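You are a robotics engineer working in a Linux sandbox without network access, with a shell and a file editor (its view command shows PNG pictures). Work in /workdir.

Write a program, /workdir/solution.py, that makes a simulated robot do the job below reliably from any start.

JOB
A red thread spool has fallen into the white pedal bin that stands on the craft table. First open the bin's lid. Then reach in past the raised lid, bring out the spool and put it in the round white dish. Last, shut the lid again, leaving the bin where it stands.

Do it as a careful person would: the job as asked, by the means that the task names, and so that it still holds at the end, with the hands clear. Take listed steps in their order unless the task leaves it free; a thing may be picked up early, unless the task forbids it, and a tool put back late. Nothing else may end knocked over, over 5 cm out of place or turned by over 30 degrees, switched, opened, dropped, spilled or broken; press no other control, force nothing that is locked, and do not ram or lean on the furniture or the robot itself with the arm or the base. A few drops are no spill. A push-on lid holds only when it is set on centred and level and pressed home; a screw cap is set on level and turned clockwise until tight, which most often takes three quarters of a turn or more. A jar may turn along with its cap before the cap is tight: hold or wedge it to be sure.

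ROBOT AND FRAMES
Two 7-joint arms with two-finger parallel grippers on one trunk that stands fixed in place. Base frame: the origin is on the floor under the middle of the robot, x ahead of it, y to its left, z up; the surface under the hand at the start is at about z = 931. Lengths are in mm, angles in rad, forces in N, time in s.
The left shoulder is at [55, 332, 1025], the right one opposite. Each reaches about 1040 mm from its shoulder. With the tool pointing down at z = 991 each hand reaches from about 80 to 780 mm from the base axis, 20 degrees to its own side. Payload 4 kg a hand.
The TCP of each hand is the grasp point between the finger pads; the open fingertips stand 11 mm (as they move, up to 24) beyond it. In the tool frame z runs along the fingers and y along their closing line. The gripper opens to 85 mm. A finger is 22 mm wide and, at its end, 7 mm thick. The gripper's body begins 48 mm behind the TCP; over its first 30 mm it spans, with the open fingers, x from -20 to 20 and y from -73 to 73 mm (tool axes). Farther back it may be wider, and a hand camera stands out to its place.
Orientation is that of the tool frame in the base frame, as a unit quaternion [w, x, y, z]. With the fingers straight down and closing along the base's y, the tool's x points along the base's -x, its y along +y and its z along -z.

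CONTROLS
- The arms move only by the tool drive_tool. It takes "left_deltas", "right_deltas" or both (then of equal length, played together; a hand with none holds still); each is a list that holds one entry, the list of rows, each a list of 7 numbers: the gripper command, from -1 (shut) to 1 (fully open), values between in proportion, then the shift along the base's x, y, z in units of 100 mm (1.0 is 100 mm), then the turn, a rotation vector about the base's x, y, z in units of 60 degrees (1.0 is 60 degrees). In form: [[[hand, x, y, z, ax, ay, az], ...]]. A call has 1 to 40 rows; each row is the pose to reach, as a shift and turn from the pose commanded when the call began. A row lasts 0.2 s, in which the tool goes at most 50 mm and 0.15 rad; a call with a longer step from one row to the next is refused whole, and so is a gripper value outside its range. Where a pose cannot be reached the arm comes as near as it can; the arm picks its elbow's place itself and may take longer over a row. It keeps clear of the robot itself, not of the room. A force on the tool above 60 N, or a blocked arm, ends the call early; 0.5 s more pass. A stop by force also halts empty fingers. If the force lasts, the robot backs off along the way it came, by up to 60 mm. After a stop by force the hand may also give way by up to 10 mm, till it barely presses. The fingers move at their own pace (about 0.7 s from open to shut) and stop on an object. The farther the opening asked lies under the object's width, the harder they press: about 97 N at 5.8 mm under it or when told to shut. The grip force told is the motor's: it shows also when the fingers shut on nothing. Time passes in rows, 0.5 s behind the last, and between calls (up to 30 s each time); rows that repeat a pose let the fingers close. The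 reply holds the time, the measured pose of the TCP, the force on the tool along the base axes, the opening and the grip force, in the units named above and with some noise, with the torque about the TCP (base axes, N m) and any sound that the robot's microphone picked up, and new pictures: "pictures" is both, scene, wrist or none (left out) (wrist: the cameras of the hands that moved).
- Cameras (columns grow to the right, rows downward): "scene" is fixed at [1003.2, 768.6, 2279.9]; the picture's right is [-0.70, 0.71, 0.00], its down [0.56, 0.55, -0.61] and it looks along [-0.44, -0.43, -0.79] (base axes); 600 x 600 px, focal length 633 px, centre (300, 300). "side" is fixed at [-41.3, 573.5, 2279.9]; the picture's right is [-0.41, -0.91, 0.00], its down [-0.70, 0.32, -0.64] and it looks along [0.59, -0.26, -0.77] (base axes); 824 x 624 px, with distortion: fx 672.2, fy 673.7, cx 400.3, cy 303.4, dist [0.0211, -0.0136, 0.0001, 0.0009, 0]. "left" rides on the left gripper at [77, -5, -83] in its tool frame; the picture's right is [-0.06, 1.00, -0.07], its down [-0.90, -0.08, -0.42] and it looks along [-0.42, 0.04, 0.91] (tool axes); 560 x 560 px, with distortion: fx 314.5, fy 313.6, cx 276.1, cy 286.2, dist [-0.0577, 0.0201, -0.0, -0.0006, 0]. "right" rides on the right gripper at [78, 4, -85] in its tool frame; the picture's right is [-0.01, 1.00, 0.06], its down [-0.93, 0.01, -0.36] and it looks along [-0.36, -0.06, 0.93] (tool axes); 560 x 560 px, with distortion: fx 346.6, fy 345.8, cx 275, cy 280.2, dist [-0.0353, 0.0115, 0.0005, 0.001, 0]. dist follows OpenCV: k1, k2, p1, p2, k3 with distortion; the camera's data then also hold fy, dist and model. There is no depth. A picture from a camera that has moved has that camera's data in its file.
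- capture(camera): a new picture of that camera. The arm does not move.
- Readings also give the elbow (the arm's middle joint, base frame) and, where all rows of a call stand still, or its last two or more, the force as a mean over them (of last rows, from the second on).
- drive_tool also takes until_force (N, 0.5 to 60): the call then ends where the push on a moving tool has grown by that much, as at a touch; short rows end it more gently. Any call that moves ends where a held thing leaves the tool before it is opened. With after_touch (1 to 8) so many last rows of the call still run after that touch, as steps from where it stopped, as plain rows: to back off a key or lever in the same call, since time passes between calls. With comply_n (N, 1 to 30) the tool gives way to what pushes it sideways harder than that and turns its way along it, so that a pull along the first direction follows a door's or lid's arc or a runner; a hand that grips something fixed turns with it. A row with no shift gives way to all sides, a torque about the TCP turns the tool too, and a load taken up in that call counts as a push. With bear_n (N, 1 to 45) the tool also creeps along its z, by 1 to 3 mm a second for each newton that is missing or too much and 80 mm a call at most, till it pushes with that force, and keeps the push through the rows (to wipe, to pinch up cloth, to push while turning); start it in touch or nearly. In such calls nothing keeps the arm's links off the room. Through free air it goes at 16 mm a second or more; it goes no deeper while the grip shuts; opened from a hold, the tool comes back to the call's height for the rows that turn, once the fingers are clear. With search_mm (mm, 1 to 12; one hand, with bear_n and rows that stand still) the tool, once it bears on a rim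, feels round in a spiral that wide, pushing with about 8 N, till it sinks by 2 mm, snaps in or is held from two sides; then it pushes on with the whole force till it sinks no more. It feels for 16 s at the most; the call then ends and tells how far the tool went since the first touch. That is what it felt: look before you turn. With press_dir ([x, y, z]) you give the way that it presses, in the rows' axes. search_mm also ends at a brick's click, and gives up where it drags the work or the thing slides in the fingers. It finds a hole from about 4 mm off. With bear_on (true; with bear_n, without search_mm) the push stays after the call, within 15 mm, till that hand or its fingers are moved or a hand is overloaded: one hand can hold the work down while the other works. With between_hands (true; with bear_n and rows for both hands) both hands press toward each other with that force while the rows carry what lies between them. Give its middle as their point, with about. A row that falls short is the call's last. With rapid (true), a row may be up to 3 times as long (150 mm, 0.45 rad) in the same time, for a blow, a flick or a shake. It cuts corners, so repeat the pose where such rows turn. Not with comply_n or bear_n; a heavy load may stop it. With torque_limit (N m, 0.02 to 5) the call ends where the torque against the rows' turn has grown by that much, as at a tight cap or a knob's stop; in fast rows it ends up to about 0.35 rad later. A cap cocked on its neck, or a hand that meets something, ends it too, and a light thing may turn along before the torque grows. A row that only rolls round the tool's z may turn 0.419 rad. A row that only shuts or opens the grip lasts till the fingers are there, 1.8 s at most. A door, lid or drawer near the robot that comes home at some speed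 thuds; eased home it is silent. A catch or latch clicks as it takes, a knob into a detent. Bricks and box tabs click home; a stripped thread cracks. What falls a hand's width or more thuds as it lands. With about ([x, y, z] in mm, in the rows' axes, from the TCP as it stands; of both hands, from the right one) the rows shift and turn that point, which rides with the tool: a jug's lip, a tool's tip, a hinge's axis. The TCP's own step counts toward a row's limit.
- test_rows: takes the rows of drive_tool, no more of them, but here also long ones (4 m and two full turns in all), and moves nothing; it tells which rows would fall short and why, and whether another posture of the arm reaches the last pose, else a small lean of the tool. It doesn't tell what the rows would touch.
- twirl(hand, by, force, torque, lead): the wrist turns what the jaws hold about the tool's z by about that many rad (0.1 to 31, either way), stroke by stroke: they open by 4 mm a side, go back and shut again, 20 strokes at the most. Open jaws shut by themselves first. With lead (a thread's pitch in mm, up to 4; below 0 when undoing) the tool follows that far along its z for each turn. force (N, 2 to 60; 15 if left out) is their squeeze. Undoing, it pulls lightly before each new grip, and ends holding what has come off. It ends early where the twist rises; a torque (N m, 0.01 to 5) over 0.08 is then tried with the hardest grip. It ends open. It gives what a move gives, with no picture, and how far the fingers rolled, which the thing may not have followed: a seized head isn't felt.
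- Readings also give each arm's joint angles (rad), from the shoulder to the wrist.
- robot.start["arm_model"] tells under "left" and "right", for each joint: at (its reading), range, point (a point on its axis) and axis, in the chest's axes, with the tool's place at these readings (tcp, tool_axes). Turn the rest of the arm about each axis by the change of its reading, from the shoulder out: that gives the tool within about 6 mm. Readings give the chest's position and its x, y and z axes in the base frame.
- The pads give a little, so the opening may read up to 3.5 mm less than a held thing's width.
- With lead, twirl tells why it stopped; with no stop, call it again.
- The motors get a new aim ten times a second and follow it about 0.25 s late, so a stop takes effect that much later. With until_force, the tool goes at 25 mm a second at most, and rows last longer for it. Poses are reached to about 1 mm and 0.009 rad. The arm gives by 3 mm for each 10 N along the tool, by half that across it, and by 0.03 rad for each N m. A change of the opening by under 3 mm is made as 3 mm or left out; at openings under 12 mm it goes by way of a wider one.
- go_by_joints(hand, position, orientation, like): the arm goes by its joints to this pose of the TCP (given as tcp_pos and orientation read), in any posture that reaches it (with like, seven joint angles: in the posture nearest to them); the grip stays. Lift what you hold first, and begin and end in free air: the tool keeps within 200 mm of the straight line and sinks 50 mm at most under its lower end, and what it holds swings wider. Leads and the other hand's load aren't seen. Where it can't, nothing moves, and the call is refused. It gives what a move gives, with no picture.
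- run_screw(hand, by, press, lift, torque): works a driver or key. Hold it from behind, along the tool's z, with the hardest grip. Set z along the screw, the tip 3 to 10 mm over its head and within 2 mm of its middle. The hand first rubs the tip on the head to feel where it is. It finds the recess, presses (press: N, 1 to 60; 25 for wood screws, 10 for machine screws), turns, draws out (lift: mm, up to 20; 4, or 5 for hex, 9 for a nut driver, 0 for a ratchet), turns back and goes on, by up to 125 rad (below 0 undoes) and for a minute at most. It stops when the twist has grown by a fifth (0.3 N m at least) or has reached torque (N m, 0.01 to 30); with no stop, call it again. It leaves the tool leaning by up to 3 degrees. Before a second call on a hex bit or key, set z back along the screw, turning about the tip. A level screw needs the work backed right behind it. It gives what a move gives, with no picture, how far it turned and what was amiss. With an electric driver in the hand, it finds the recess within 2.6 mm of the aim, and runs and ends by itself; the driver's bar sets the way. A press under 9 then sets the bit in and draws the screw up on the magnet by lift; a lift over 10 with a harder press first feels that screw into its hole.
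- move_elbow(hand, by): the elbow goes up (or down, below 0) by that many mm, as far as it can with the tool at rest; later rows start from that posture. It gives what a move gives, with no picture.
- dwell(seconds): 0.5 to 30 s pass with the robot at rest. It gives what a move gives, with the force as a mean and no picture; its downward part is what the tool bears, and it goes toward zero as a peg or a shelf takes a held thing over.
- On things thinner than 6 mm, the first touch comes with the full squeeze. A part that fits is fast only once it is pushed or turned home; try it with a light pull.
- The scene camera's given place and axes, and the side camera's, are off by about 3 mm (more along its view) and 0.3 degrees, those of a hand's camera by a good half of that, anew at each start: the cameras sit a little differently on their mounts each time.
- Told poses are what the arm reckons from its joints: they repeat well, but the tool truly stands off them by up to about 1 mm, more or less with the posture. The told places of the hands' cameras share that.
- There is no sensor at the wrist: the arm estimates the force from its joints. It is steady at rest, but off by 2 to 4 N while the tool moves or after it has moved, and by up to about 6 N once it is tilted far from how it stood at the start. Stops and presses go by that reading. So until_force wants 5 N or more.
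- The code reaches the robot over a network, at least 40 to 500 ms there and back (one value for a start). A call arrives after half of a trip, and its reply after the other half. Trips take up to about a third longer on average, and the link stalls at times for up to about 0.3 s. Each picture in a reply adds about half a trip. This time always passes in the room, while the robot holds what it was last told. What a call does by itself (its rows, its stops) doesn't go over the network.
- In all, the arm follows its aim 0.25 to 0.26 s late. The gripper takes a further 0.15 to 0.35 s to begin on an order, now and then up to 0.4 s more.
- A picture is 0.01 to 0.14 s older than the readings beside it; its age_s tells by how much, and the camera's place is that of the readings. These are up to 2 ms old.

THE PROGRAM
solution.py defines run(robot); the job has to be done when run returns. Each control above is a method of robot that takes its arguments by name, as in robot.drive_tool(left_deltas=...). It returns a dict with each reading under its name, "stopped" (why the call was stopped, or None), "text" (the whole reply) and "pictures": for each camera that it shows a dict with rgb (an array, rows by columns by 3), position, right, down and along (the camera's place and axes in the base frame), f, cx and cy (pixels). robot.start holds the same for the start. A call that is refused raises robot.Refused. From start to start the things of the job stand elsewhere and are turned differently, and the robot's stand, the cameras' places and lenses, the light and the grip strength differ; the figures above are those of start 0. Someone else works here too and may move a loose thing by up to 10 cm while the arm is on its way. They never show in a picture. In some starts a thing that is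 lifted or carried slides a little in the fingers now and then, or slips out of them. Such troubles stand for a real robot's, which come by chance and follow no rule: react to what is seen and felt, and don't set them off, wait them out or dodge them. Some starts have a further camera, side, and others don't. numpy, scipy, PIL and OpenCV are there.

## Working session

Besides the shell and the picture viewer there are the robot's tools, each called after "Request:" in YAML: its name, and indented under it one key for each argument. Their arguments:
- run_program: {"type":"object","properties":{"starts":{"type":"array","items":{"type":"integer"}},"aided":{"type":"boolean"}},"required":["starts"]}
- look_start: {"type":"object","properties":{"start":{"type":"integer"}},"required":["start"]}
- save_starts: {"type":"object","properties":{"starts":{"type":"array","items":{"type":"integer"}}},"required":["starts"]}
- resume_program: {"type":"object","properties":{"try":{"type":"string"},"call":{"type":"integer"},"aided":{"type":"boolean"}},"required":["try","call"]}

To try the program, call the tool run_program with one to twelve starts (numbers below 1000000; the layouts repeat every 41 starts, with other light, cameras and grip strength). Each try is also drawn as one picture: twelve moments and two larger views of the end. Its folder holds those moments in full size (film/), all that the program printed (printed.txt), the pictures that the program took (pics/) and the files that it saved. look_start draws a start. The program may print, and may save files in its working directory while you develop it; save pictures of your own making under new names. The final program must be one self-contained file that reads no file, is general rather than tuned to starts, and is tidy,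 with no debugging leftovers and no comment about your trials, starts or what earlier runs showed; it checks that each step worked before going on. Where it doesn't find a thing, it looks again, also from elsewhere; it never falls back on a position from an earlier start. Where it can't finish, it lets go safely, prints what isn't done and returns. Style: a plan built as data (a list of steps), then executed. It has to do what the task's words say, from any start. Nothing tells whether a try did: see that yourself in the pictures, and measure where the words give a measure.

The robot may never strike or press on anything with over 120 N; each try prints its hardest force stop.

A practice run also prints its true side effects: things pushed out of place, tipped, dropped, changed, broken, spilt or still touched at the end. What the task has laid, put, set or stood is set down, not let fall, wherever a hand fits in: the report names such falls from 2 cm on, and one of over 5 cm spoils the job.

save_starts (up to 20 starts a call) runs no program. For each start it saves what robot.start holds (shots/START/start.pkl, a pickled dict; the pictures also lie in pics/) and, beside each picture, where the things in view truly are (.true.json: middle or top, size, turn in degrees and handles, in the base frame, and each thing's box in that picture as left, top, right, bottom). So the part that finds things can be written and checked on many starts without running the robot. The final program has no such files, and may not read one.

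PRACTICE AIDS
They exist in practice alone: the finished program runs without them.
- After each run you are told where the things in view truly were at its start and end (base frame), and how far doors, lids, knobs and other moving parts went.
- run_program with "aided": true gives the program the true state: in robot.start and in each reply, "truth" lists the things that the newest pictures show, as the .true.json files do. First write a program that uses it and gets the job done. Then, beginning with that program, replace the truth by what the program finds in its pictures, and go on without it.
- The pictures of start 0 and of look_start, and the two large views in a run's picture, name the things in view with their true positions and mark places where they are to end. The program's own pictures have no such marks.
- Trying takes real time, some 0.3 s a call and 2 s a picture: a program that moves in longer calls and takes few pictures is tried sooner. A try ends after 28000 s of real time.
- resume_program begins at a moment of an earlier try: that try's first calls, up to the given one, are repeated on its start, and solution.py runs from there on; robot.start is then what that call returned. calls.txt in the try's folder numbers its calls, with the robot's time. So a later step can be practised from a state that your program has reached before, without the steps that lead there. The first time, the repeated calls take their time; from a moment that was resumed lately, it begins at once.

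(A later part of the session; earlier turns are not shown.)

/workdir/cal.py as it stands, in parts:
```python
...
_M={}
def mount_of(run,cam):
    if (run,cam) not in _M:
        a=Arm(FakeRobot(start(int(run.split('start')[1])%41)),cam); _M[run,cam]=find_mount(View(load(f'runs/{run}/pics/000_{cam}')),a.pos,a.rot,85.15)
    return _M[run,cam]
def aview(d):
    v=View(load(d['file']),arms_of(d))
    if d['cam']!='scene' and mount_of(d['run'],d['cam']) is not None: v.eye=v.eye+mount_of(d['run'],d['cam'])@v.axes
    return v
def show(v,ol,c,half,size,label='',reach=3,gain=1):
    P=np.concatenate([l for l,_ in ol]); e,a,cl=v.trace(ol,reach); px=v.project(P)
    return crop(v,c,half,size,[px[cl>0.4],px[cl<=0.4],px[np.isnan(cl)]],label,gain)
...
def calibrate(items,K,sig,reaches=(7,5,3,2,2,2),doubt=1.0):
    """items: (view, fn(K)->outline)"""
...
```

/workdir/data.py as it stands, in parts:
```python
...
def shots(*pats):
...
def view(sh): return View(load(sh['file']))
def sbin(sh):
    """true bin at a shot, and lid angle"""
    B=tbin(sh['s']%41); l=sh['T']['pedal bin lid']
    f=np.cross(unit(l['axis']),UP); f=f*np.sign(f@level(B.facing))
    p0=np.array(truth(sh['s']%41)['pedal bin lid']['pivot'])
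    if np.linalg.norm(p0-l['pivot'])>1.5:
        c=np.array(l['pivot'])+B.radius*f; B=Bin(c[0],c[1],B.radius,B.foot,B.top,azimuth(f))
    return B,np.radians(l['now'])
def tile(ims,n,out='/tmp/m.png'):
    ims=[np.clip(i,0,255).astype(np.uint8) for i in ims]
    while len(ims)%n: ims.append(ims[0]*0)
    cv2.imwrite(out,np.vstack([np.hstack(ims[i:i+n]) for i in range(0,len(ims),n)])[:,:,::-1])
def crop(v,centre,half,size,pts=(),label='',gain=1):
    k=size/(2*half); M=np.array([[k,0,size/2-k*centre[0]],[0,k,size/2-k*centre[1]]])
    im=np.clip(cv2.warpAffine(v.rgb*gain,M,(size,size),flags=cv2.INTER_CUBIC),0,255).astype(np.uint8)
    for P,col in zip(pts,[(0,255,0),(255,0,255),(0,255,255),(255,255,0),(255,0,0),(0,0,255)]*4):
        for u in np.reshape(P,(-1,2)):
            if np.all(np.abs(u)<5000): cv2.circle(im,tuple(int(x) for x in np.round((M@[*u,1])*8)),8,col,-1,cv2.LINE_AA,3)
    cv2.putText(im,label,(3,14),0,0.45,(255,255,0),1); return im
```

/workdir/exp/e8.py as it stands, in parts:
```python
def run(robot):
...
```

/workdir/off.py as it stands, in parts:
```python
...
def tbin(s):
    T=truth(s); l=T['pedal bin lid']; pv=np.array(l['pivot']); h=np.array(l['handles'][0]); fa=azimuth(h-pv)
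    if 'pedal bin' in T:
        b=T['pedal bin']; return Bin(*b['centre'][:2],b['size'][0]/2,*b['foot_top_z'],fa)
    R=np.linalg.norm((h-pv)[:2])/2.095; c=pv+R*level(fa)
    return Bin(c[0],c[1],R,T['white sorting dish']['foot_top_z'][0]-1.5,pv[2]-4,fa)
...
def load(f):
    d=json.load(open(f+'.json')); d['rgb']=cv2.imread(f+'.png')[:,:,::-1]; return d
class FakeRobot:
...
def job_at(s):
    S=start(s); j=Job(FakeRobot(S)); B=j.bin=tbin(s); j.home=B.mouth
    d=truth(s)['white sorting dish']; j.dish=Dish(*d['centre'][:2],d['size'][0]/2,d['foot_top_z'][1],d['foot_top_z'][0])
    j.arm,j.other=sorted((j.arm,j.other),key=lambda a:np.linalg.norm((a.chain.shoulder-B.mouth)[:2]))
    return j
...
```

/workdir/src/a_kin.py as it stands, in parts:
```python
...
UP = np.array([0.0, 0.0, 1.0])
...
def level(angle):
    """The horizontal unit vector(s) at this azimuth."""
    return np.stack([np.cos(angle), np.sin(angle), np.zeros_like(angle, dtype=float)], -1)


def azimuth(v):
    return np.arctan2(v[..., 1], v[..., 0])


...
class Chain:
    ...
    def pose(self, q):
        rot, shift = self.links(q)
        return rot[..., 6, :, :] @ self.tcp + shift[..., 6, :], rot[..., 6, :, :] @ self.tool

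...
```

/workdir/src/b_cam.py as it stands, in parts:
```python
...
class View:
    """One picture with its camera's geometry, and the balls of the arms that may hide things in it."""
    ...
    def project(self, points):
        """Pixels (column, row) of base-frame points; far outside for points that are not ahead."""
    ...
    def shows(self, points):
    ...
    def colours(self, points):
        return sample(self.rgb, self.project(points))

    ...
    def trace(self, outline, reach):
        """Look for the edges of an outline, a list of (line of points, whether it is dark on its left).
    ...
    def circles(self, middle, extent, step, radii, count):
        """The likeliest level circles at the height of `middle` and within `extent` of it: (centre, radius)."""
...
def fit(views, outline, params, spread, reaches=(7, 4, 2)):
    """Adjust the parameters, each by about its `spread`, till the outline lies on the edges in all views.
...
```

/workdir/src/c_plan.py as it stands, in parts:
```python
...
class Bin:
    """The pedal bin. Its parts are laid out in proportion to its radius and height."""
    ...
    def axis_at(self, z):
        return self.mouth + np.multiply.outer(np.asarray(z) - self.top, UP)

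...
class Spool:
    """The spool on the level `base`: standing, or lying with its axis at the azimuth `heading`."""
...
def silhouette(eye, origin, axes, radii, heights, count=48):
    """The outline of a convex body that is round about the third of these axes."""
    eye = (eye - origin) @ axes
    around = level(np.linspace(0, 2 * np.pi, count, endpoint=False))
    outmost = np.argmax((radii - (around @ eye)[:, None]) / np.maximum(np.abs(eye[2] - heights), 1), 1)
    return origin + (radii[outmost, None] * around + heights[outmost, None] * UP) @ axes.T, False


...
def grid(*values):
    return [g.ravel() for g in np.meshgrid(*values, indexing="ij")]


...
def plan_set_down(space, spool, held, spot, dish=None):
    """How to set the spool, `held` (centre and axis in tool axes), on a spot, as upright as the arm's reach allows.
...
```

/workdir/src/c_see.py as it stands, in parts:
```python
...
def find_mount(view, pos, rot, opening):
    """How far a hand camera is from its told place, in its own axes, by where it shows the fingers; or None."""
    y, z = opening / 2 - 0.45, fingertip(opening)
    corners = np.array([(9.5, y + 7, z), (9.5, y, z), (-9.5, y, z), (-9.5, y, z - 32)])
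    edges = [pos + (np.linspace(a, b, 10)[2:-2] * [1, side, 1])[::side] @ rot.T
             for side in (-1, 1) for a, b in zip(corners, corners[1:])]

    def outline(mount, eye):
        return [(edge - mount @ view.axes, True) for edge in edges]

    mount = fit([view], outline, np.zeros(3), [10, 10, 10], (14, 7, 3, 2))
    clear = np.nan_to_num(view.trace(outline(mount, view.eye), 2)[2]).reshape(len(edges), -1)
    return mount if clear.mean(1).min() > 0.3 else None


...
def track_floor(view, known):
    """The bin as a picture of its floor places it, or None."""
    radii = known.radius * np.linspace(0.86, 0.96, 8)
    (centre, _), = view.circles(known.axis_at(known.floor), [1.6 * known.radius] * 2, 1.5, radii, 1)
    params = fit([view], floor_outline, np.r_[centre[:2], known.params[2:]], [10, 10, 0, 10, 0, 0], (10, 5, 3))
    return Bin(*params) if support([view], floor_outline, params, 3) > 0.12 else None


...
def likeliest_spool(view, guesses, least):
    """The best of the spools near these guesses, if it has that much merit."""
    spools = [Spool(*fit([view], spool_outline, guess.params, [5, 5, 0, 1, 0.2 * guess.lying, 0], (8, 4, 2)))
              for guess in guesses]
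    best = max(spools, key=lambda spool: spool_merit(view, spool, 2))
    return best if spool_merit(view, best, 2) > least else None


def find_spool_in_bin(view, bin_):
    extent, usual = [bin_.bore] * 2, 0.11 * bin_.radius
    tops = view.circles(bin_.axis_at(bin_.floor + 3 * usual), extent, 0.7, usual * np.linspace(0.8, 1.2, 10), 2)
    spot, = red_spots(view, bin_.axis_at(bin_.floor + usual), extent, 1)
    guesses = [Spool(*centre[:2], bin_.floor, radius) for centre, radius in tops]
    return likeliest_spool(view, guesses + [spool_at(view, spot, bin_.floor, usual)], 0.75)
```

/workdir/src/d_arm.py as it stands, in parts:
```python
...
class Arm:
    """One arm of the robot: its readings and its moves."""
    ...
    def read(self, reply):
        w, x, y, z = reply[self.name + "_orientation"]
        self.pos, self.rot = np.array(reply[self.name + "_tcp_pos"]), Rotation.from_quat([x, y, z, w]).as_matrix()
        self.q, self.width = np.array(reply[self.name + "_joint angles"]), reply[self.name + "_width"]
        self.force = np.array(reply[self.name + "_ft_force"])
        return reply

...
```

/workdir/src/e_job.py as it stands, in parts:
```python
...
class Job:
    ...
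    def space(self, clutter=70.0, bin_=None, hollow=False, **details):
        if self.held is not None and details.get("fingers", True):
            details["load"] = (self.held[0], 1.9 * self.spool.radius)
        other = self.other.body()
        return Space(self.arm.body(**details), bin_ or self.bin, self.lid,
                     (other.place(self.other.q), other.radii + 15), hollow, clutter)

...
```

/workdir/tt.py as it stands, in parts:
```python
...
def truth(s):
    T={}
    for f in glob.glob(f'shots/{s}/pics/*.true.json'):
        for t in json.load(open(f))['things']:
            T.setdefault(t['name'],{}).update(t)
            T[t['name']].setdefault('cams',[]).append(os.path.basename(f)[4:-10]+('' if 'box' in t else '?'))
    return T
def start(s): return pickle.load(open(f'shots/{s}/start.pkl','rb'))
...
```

```bash
cd /workdir && python - <<'E'
s=open('cal.py').read()
a=s.index("        a=Arm(FakeRobot("); b=s.index("    return _M[run,cam]")
s=s[:a]+'''        a=Arm(FakeRobot(start(int(run.split('start')[1])%41)),cam); v0=View(load(f'runs/{run}/pics/000_{cam}')); m=find_mount(v0,a.pos,a.rot,85.15)
        for d in shots(run):
            if m is None and d['cam']==cam and d['tag'] in('bin','lid','standoff'):
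                v=view(d); rot=v.axes.T@v0.axes@a.rot; m=find_mount(v,v.eye-rot@((v0.eye-a.pos)@a.rot),rot,d['rd'][cam+'_width'])
        _M[run,cam]=m
'''+s[b:]
open('cal.py','w').write(s)
E
cat > t1.py <<'E'
from cal import *
import sys
D=[d for d in shots('023*','024*','025*') if d['tag'] in('hover','near')]; rg=np.random.default_rng(0); E=[]
for d in D:
    v=aview(d); B,l=sbin(d); t=d['T']['thread spool']; t0=time.time()
    if d['tag']=='hover':
        k=Bin(*B.params+rg.normal(0,1,6)*[10,10,0.5,4,2,0]); b=track_floor(v,k); s=find_spool_in_bin(v,b); v0=v
    elif likeliest_spool(v,[s],0.4):
        s2=Spool(*fit([v0,v],spool_outline,s.params,[5,5,30,1,0.2*s.lying,0],(6,3,2)))
        E.append([(s.centre-t['centre'])[2],(s2.centre-t['centre'])[2],s.lying])
E=np.array(E); print(E.T.round(0)); print(E.mean(0),E.std(0),E[:,:2].mean(1).std())
E
python t1.py
```

```text
[[ 2.  2.  1. -4. -0.  1.  0. -2. -1.  1.  1.  1. -1. -1.  3.  0. -0. -1. -2.  1.  1. -1.  2.  2. -6. -3. -2. -2. -6. -1.  2.  2.  2.  0.  3.  2.  2. -0. -1. -2. -3.
  -1.]
 [ 2. -0. -1. -2.  2. -1.  2. -0. -2. -1. -0. -0. -1. -0.  0.  0. -4. -2. -0. -1. -1. -1.  2. -1. -0. -1. -2. -4. -5. -1. -0. -1.  2. -2.  2.  1.  0. -1. -1. -1.  1.
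   0.]
 [ 0.  0.  0.  0.  0.  0.  0.  0.  0.  0.  0.  0.  0.  0.  0.  0.  0.  0.  0.  0.  0.  0.  0.  0.  0.  0.  0.  1.  1.  0.  0.  0.  1.  0.  1.  1.  0.  1.  1.  0.  1.
   1.]]
[-0.26 -0.5   0.21] [2.08 1.5  0.41] 1.5740691382007275
```

```bash
cd /workdir && cat > t1.py <<'E'
from cal import *
ims=[]
for s in range(30):
    S=start(s); v=View(S['pictures']['scene']); B=tbin(s); d=truth(s)['white sorting dish']; t0=time.time()
    c=v.circles(np.array([700,0,B.foot+36]),(500,1000),2.0,np.arange(42,73,2.0),5); row=[]
    for p,r in c:
        ok=np.linalg.norm((p-d['centre'])[:2])<15
        ims.append(crop(v,v.project(p),45,126,[],'%d %s r%d'%(s,'OK' if ok else '',r)))
    print(s,d['size'],'%.2f'%(d['size'][2]/d['size'][0]*2),'%.2f'%(d['size'][0]/2/B.radius),round(time.time()-t0,1),end='; ')
tile(ims,15)
E
python t1.py
```

```text
0 [112.0, 109.0, 35.0] 0.62 0.40 0.7; 1 [115.0, 112.0, 36.0] 0.63 0.42 0.7; 2 [101.0, 98.0, 31.0] 0.61 0.40 0.6; 3 [99.0, 96.0, 31.0] 0.63 0.40 0.6; 4 [113.0, 110.0, 35.0] 0.62 0.45 0.7; 5 [105.0, 102.0, 33.0] 0.63 0.44 0.6; 6 [106.0, 104.0, 33.0] 0.62 0.45 0.6; 7 [103.0, 100.0, 32.0] 0.62 0.42 0.7; 8 [98.0, 96.0, 31.0] 0.63 0.40 0.7; 9 [99.0, 97.0, 31.0] 0.63 0.43 0.6; 10 [115.0, 113.0, 36.0] 0.63 0.45 0.6; 11 [124.0, 121.0, 38.0] 0.61 0.48 0.6; 12 [100.0, 97.0, 31.0] 0.62 0.45 0.7; 13 [118.0, 115.0, 37.0] 0.63 0.45 0.8; 14 [102.0, 99.0, 32.0] 0.63 0.45 0.8; 15 [103.0, 101.0, 32.0] 0.62 0.40 0.7; 16 [110.0, 107.0, 34.0] 0.62 0.41 0.7; 17 [100.0, 97.0, 31.0] 0.62 0.42 0.6; 18 [103.0, 101.0, 32.0] 0.62 0.42 0.7; 19 [124.0, 121.0, 39.0] 0.63 0.51 0.7; 20 [109.0, 106.0, 34.0] 0.62 0.40 0.6; 21 [110.0, 108.0, 34.0] 0.62 0.43 0.6; 22 [108.0, 105.0, 34.0] 0.63 0.43 0.6; 23 [113.0, 110.0, 35.0] 0.62 0.41 0.6; 24 [111.0, 109.0, 35.0] 0.63 0.40 0.6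; 25 [101.0, 98.0, 31.0] 0.61 0.40 0.6; 26 [128.0, 124.0, 40.0] 0.62 0.51 0.6; 27 [100.0, 97.0, 31.0] 0.62 0.43 0.6; 28 [96.0, 94.0, 30.0] 0.62 0.42 0.6; 29 [99.0, 97.0, 31.0] 0.63 0.40 0.6; 
```

View /tmp/m.png

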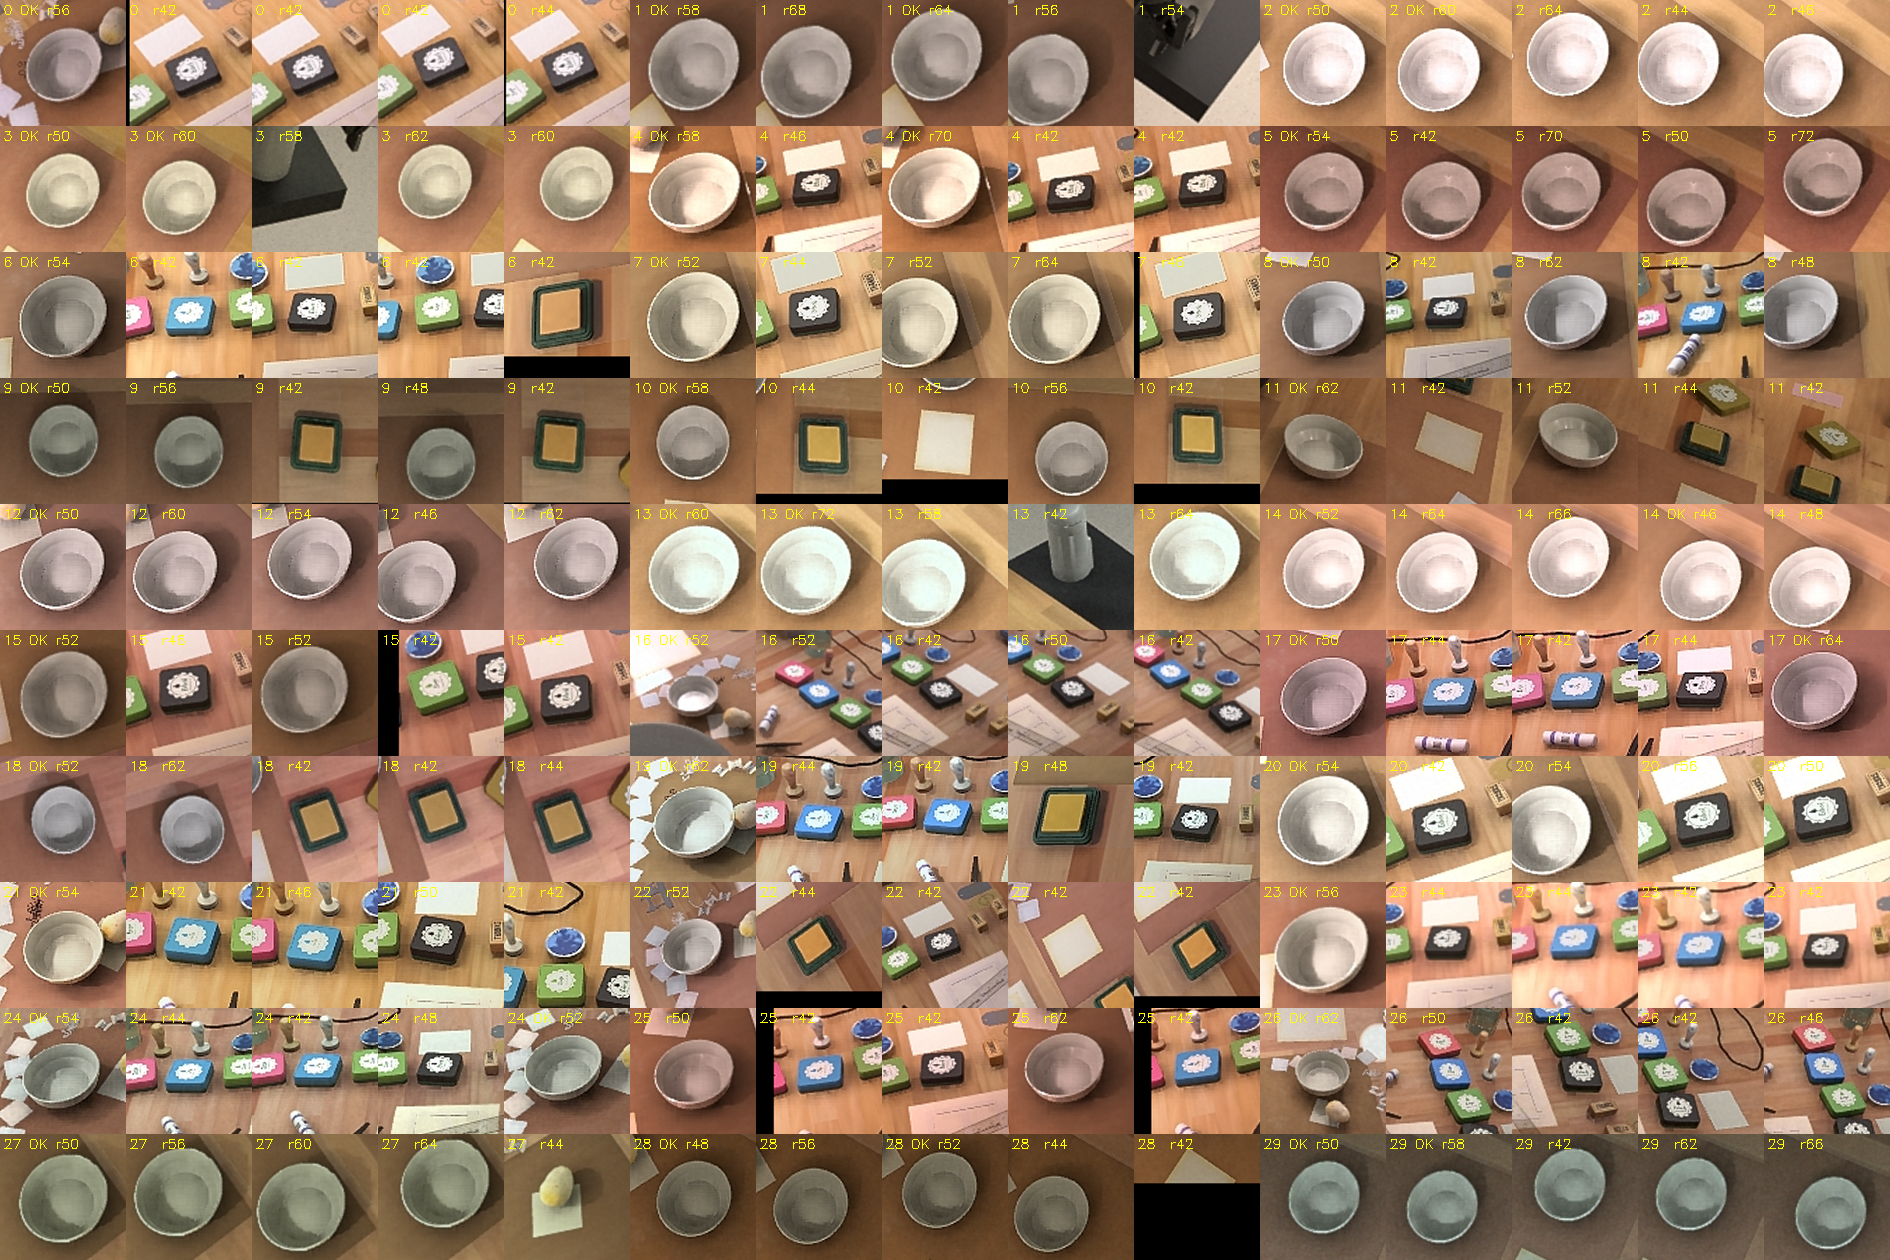

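```bash
cd /workdir && cat > t1.py <<'E'
from cal import *
D=[d for d in shots('023*','024*') if d['tag'] in('dish','overdish') and d['cam']!='scene']
def ol(t,eye,K):
    r=(t['size'][0]+t['size'][1])/4; o=np.array([*t['centre'][:2],t['foot_top_z'][0]])
    return [silhouette(eye,o,np.eye(3),r*np.array([K['r0'],K['r1']]),r*np.array([K['z0'],K['z1']]))]
items=[]
for d in D:
    v=aview(d); items.append((v,lambda K,t=d['T']['white sorting dish'],e=v.eye:ol(t,e,K)))
K=calibrate(items,dict(r0=1.,z0=.6,r1=.85,z1=.25),dict(r0=.03,z0=.05,r1=.1),(5,3,3,2,2)); print(K)
ims=[show(v,f(K),(280,250),200,380,d['run']+' %.2f'%np.nanmean(v.trace(f(K),4)[2]),4) for (v,f),d in zip(items,D) if d['tag']=='overdish']
tile(ims[:20],5)
E
python t1.py
```

```text
median miss 0.46 shift rms [0.49 0.42 0.56] mean [-0.04  0.12  0.04]
{'r0': 1.0079, 'z0': 0.6094, 'r1': 0.8523, 'z1': 0.25}
```

View /tmp/m.png

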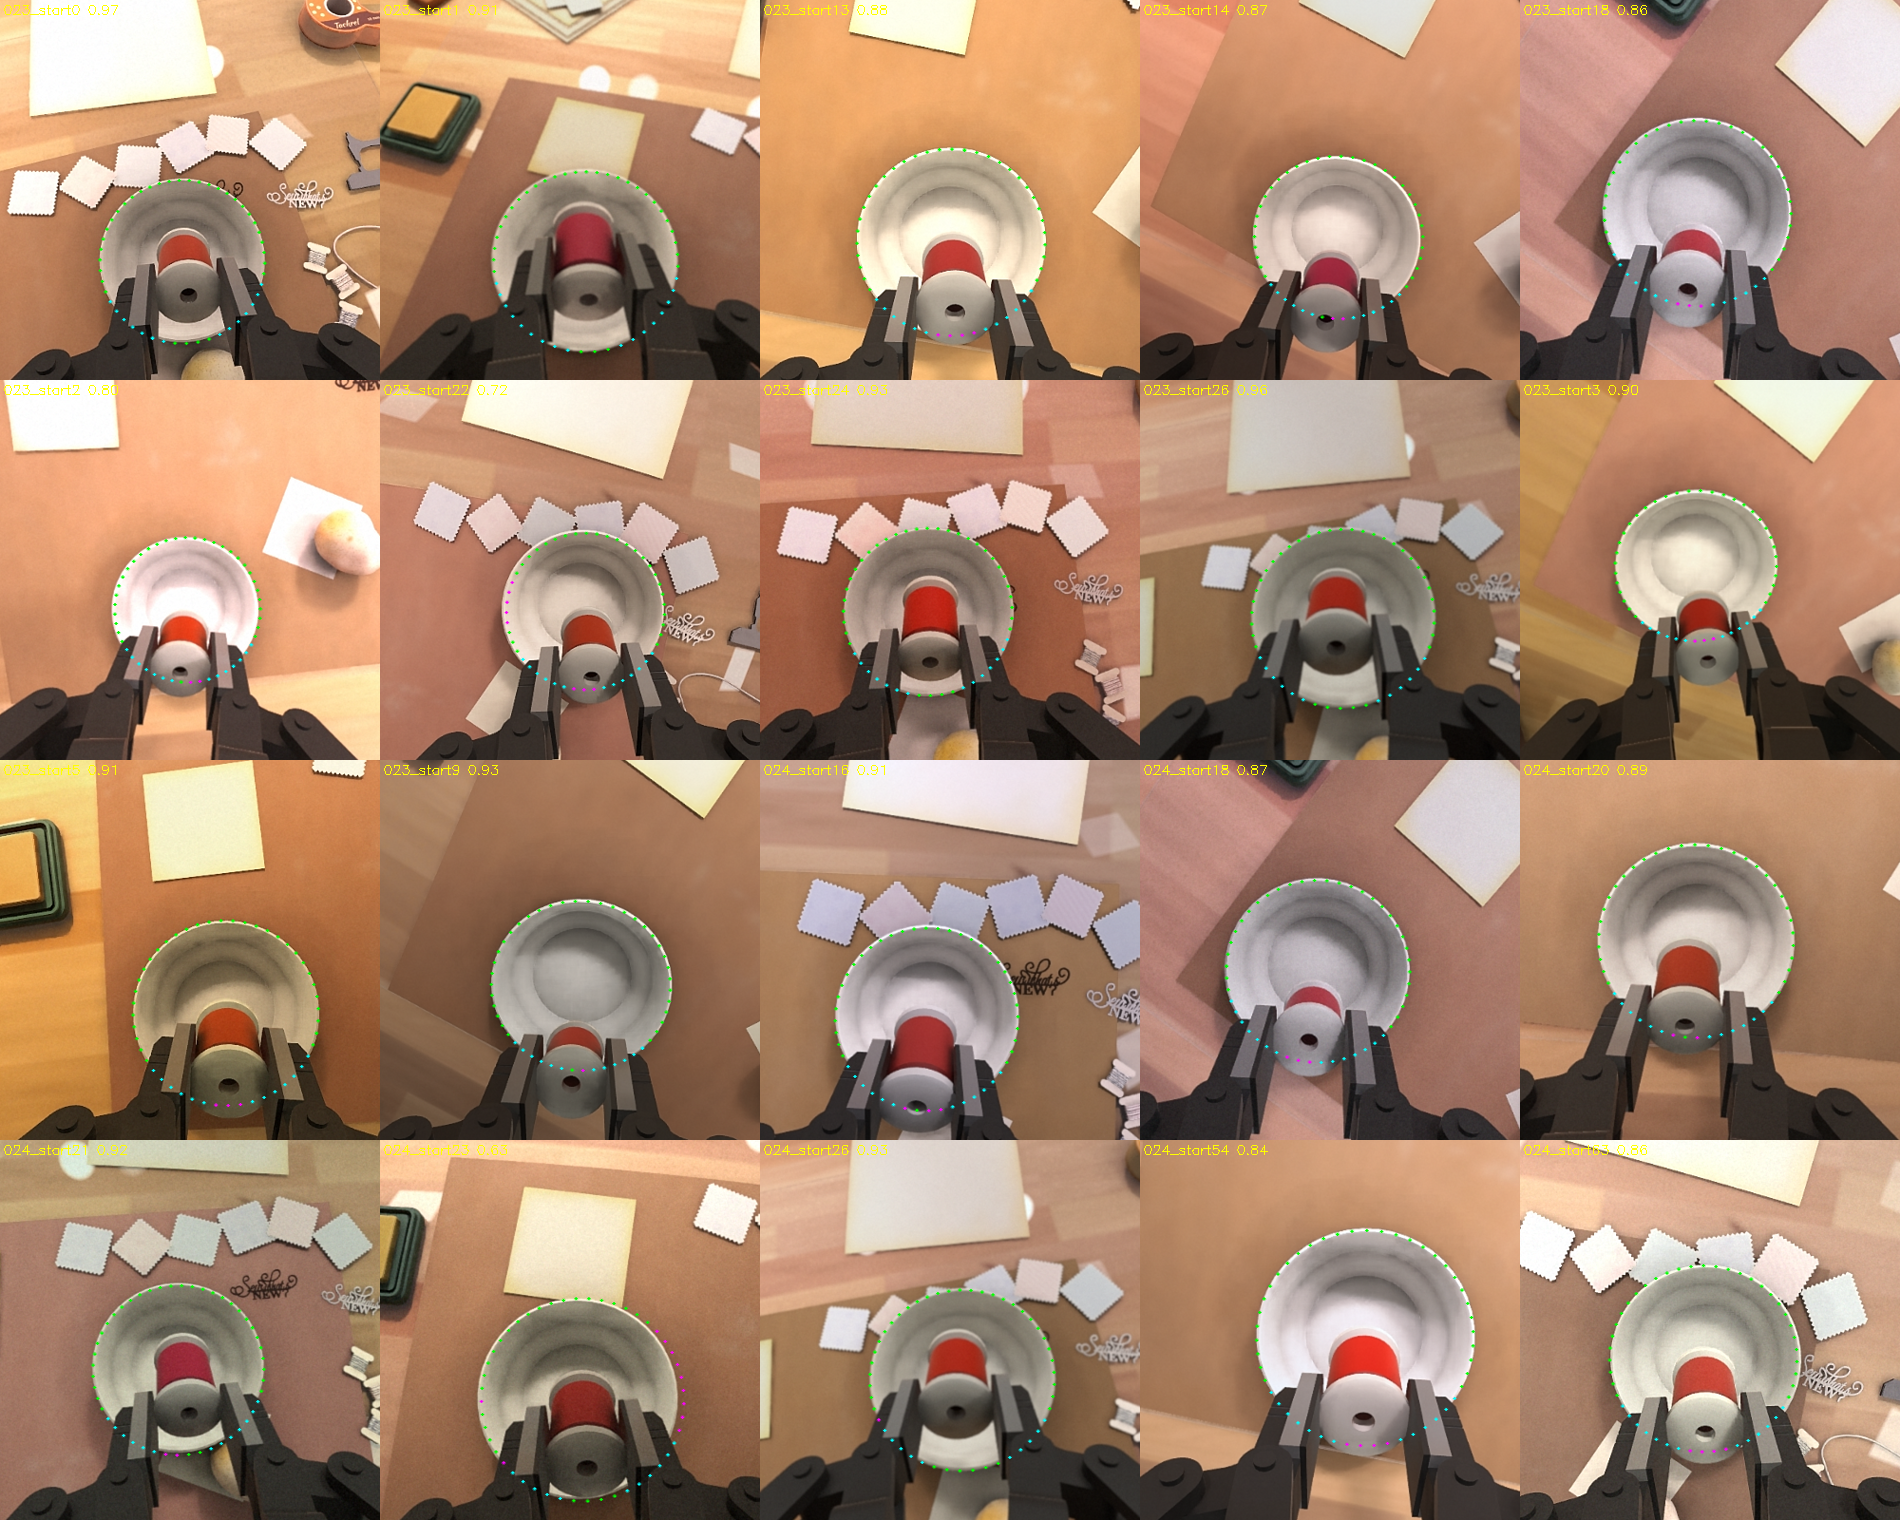

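```bash
cd /workdir && cat > t1.py <<'E'
from cal import *
for s in range(30):
    j=job_at(s); sp=Spool(0,0,0,0.26*j.dish.radius); o=[]
    for k in range(2):
        r=plan_set_down(j.space(55.,fingers=False),sp,(np.array([0,0,30.]),-UP),j.dish.floor,j.dish)
        o.append('%s d%d %s'%(j.arm.name[0],np.linalg.norm(j.dish.floor-j.arm.chain.shoulder),r and 'tilt %d spare %d elbow %.2f'%(np.degrees(np.arccos(-j.arm.chain.pose(r[0])[1][2,2])),r[2],r[0][3])))
        j.arm,j.other=j.other,j.arm
    print(s,*o,sep=' | ')
E
python t1.py
```

```text
0 | l d898 tilt 39 spare 14 elbow 0.52 | r d990 tilt 54 spare 14 elbow 0.41
1 | l d939 tilt 54 spare 14 elbow 0.68 | r d983 tilt 52 spare 14 elbow 0.69
2 | l d823 tilt 26 spare 14 elbow 0.62 | r d982 tilt 52 spare 14 elbow 0.62
3 | r d729 tilt 2 spare 14 elbow 0.48 | l d1059 None
4 | l d977 tilt 60 spare 7 elbow 0.46 | r d876 tilt 40 spare 14 elbow 0.56
5 | l d879 tilt 28 spare 14 elbow 0.65 | r d985 tilt 47 spare 14 elbow 0.71
6 | l d901 tilt 39 spare 14 elbow 0.80 | r d968 tilt 46 spare 14 elbow 0.68
7 | l d833 tilt 34 spare 14 elbow 0.71 | r d944 tilt 45 spare 14 elbow 0.67
8 | l d819 tilt 26 spare 14 elbow 0.53 | r d932 tilt 41 spare 14 elbow 0.64
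9 | r d723 tilt 0 spare 14 elbow 0.47 | l d1123 None
10 | l d884 tilt 42 spare 14 elbow 0.62 | r d969 tilt 49 spare 14 elbow 0.65
11 | l d794 tilt 33 spare 14 elbow 0.49 | r d933 tilt 47 spare 14 elbow 0.61
12 | l d920 tilt 38 spare 14 elbow 0.68 | r d944 tilt 42 spare 14 elbow 0.70
13 | l d712 tilt 17 spare 14 elbow 0.41 | r d1078 None
14 | r d778 tilt 10 spare 14 elbow 0.56 | l d1150 None
15 | l d854 tilt 46 spare 14 elbow 0.91 | r d1031 tilt 68 spare 0 elbow 0.60
16 | l d776 tilt 22 spare 14 elbow 0.46 | r d1038 None
17 | l d857 tilt 35 spare 14 elbow 0.58 | r d1014 tilt 55 spare 10 elbow 0.48
18 | r d803 tilt 20 spare 14 elbow 0.55 | l d1081 None
19 | l d1040 None | r d968 tilt 53 spare 14 elbow 0.56
20 | l d760 tilt 22 spare 14 elbow 0.45 | r d964 tilt 52 spare 14 elbow 0.59
21 | l d856 tilt 36 spare 14 elbow 0.45 | r d986 tilt 55 spare 12 elbow 0.41
22 | r d782 tilt 20 spare 14 elbow 0.45 | l d1271 None
23 | l d864 tilt 42 spare 14 elbow 0.98 | r d982 tilt 51 spare 14 elbow 0.68
24 | l d862 tilt 37 spare 14 elbow 0.53 | r d1031 None
25 | l d941 tilt 42 spare 14 elbow 0.71 | r d997 tilt 47 spare 14 elbow 0.64
26 | l d888 tilt 43 spare 14 elbow 0.47 | r d993 tilt 60 spare 9 elbow 0.40
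27 | l d880 tilt 25 spare 14 elbow 0.56 | r d1021 tilt 52 spare 14 elbow 0.56
28 | l d888 tilt 27 spare 14 elbow 0.61 | r d1050 None
29 | l d827 tilt 18 spare 14 elbow 0.58 | r d1012 tilt 49 spare 14 elbow 0.54
```

```bash
cd /workdir && sed -i 's|y, z = opening / 2 - 0.45, fingertip(opening)|y, z = 0.49 * opening + 0.4, fingertip(opening)|' src/c_see.py && cat > t1.py <<'E'
from cal import *
D=[d for d in shots('023*','024*') if d['tag'] in('lid','standoff')]
R={}
for i in range(0,len(D),3):
    B,l=sbin(D[i+2])
    for k,d in enumerate(D[i:i+3]):
        v=aview(d); t=azimuth(v.eye-B.mouth)
        a,r=grid(np.radians(range(0,360,30)),(0.2,0.45,0.7)); m=B.mouth+B.radius*r[:,None]*level(a)
        a,z=grid(t+np.linspace(-0.8,0.8,7),np.linspace(0.1,0.7,5)); w=B.axis_at(B.top-z*B.height)+0.97*B.radius*level(a)
        f=lambda p: np.median(v.colours(p).mean(-1)[v.shows(p)]) if v.shows(p).sum()>5 else np.nan
        R.setdefault((k,l>1),[]).append(f(m)/f(w))
for k in sorted(R): print(k,np.sort(R[k]))
E
python t1.py
```

```text
(0, np.False_) [0.27 0.36 0.37 0.4  0.41 0.44 0.44 0.44 0.44 0.48 0.51 0.52 0.53 0.77 0.78 0.85 0.92 0.93 0.94 0.97 0.98 0.98 1.   1.05 1.08 1.12  nan  nan  nan  nan  nan  nan  nan
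  nan  nan  nan  nan  nan  nan  nan  nan  nan]
(0, np.True_) [0.07 0.47 0.67 0.76 0.76 0.88 0.94 1.25  nan  nan  nan  nan  nan  nan  nan  nan  nan  nan  nan  nan  nan  nan  nan  nan  nan  nan  nan  nan  nan  nan  nan  nan  nan
  nan  nan  nan  nan  nan  nan  nan  nan  nan  nan  nan  nan  nan  nan  nan  nan  nan  nan  nan  nan  nan  nan  nan  nan  nan  nan  nan  nan  nan]
(1, np.False_) [0.82 0.85 0.87 0.93 0.93 0.93 0.94 0.95 0.96 0.96 0.96 0.97 0.97 0.97 0.98 0.98 0.98 0.98 0.98 0.98 0.99 0.99 0.99 1.   1.02 1.02 1.02 1.03 1.04 1.04 1.04 1.04 1.05
 1.05 1.06 1.06 1.06 1.06 1.07 1.07 1.12 1.13]
(1, np.True_) [0.11 0.13 0.13 0.13 0.13 0.13 0.13 0.14 0.14 0.14 0.14 0.15 0.15 0.15 0.15 0.15 0.15 0.15 0.16 0.16 0.16 0.16 0.16 0.16 0.16 0.17 0.17 0.17 0.17 0.17 0.17 0.18 0.18
 0.18 0.18 0.18 0.18 0.18 0.18 0.18 0.18 0.19 0.19 0.19 0.19 0.19 0.2  0.2  0.2  0.21 0.21 0.21 0.22 0.22 0.22 0.22 0.23  nan  nan  nan  nan  nan]
(2, np.False_) [0.71 0.72 0.73 0.73 0.78 0.78 0.8  0.82 0.82 0.84 0.84 0.84 0.84 0.85 0.86 0.87 0.87 0.87 0.88 0.88 0.89 0.9  0.9  0.9  0.92 0.92 0.92 0.93 0.94 0.94 0.95 0.95 0.95
 0.96 0.96 0.96 0.96 0.96 0.97 0.97 0.98 0.99]
(2, np.True_) [0.03 0.03 0.04 0.04 0.04 0.04 0.04 0.04 0.04 0.04 0.05 0.05 0.05 0.05 0.05 0.05 0.05 0.05 0.05 0.05 0.06 0.06 0.07 0.07 0.07 0.07 0.1  0.1  0.1  0.11 0.11 0.12 0.12
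 0.12 0.13 0.14 0.15 0.27 0.27 0.28 0.54 0.71 0.71 0.79 0.79 0.8  0.9  0.91 0.92 0.94 0.98 0.99 0.99 0.99 0.99 1.08 1.09 1.1  1.14 1.15 1.15  nan]
```

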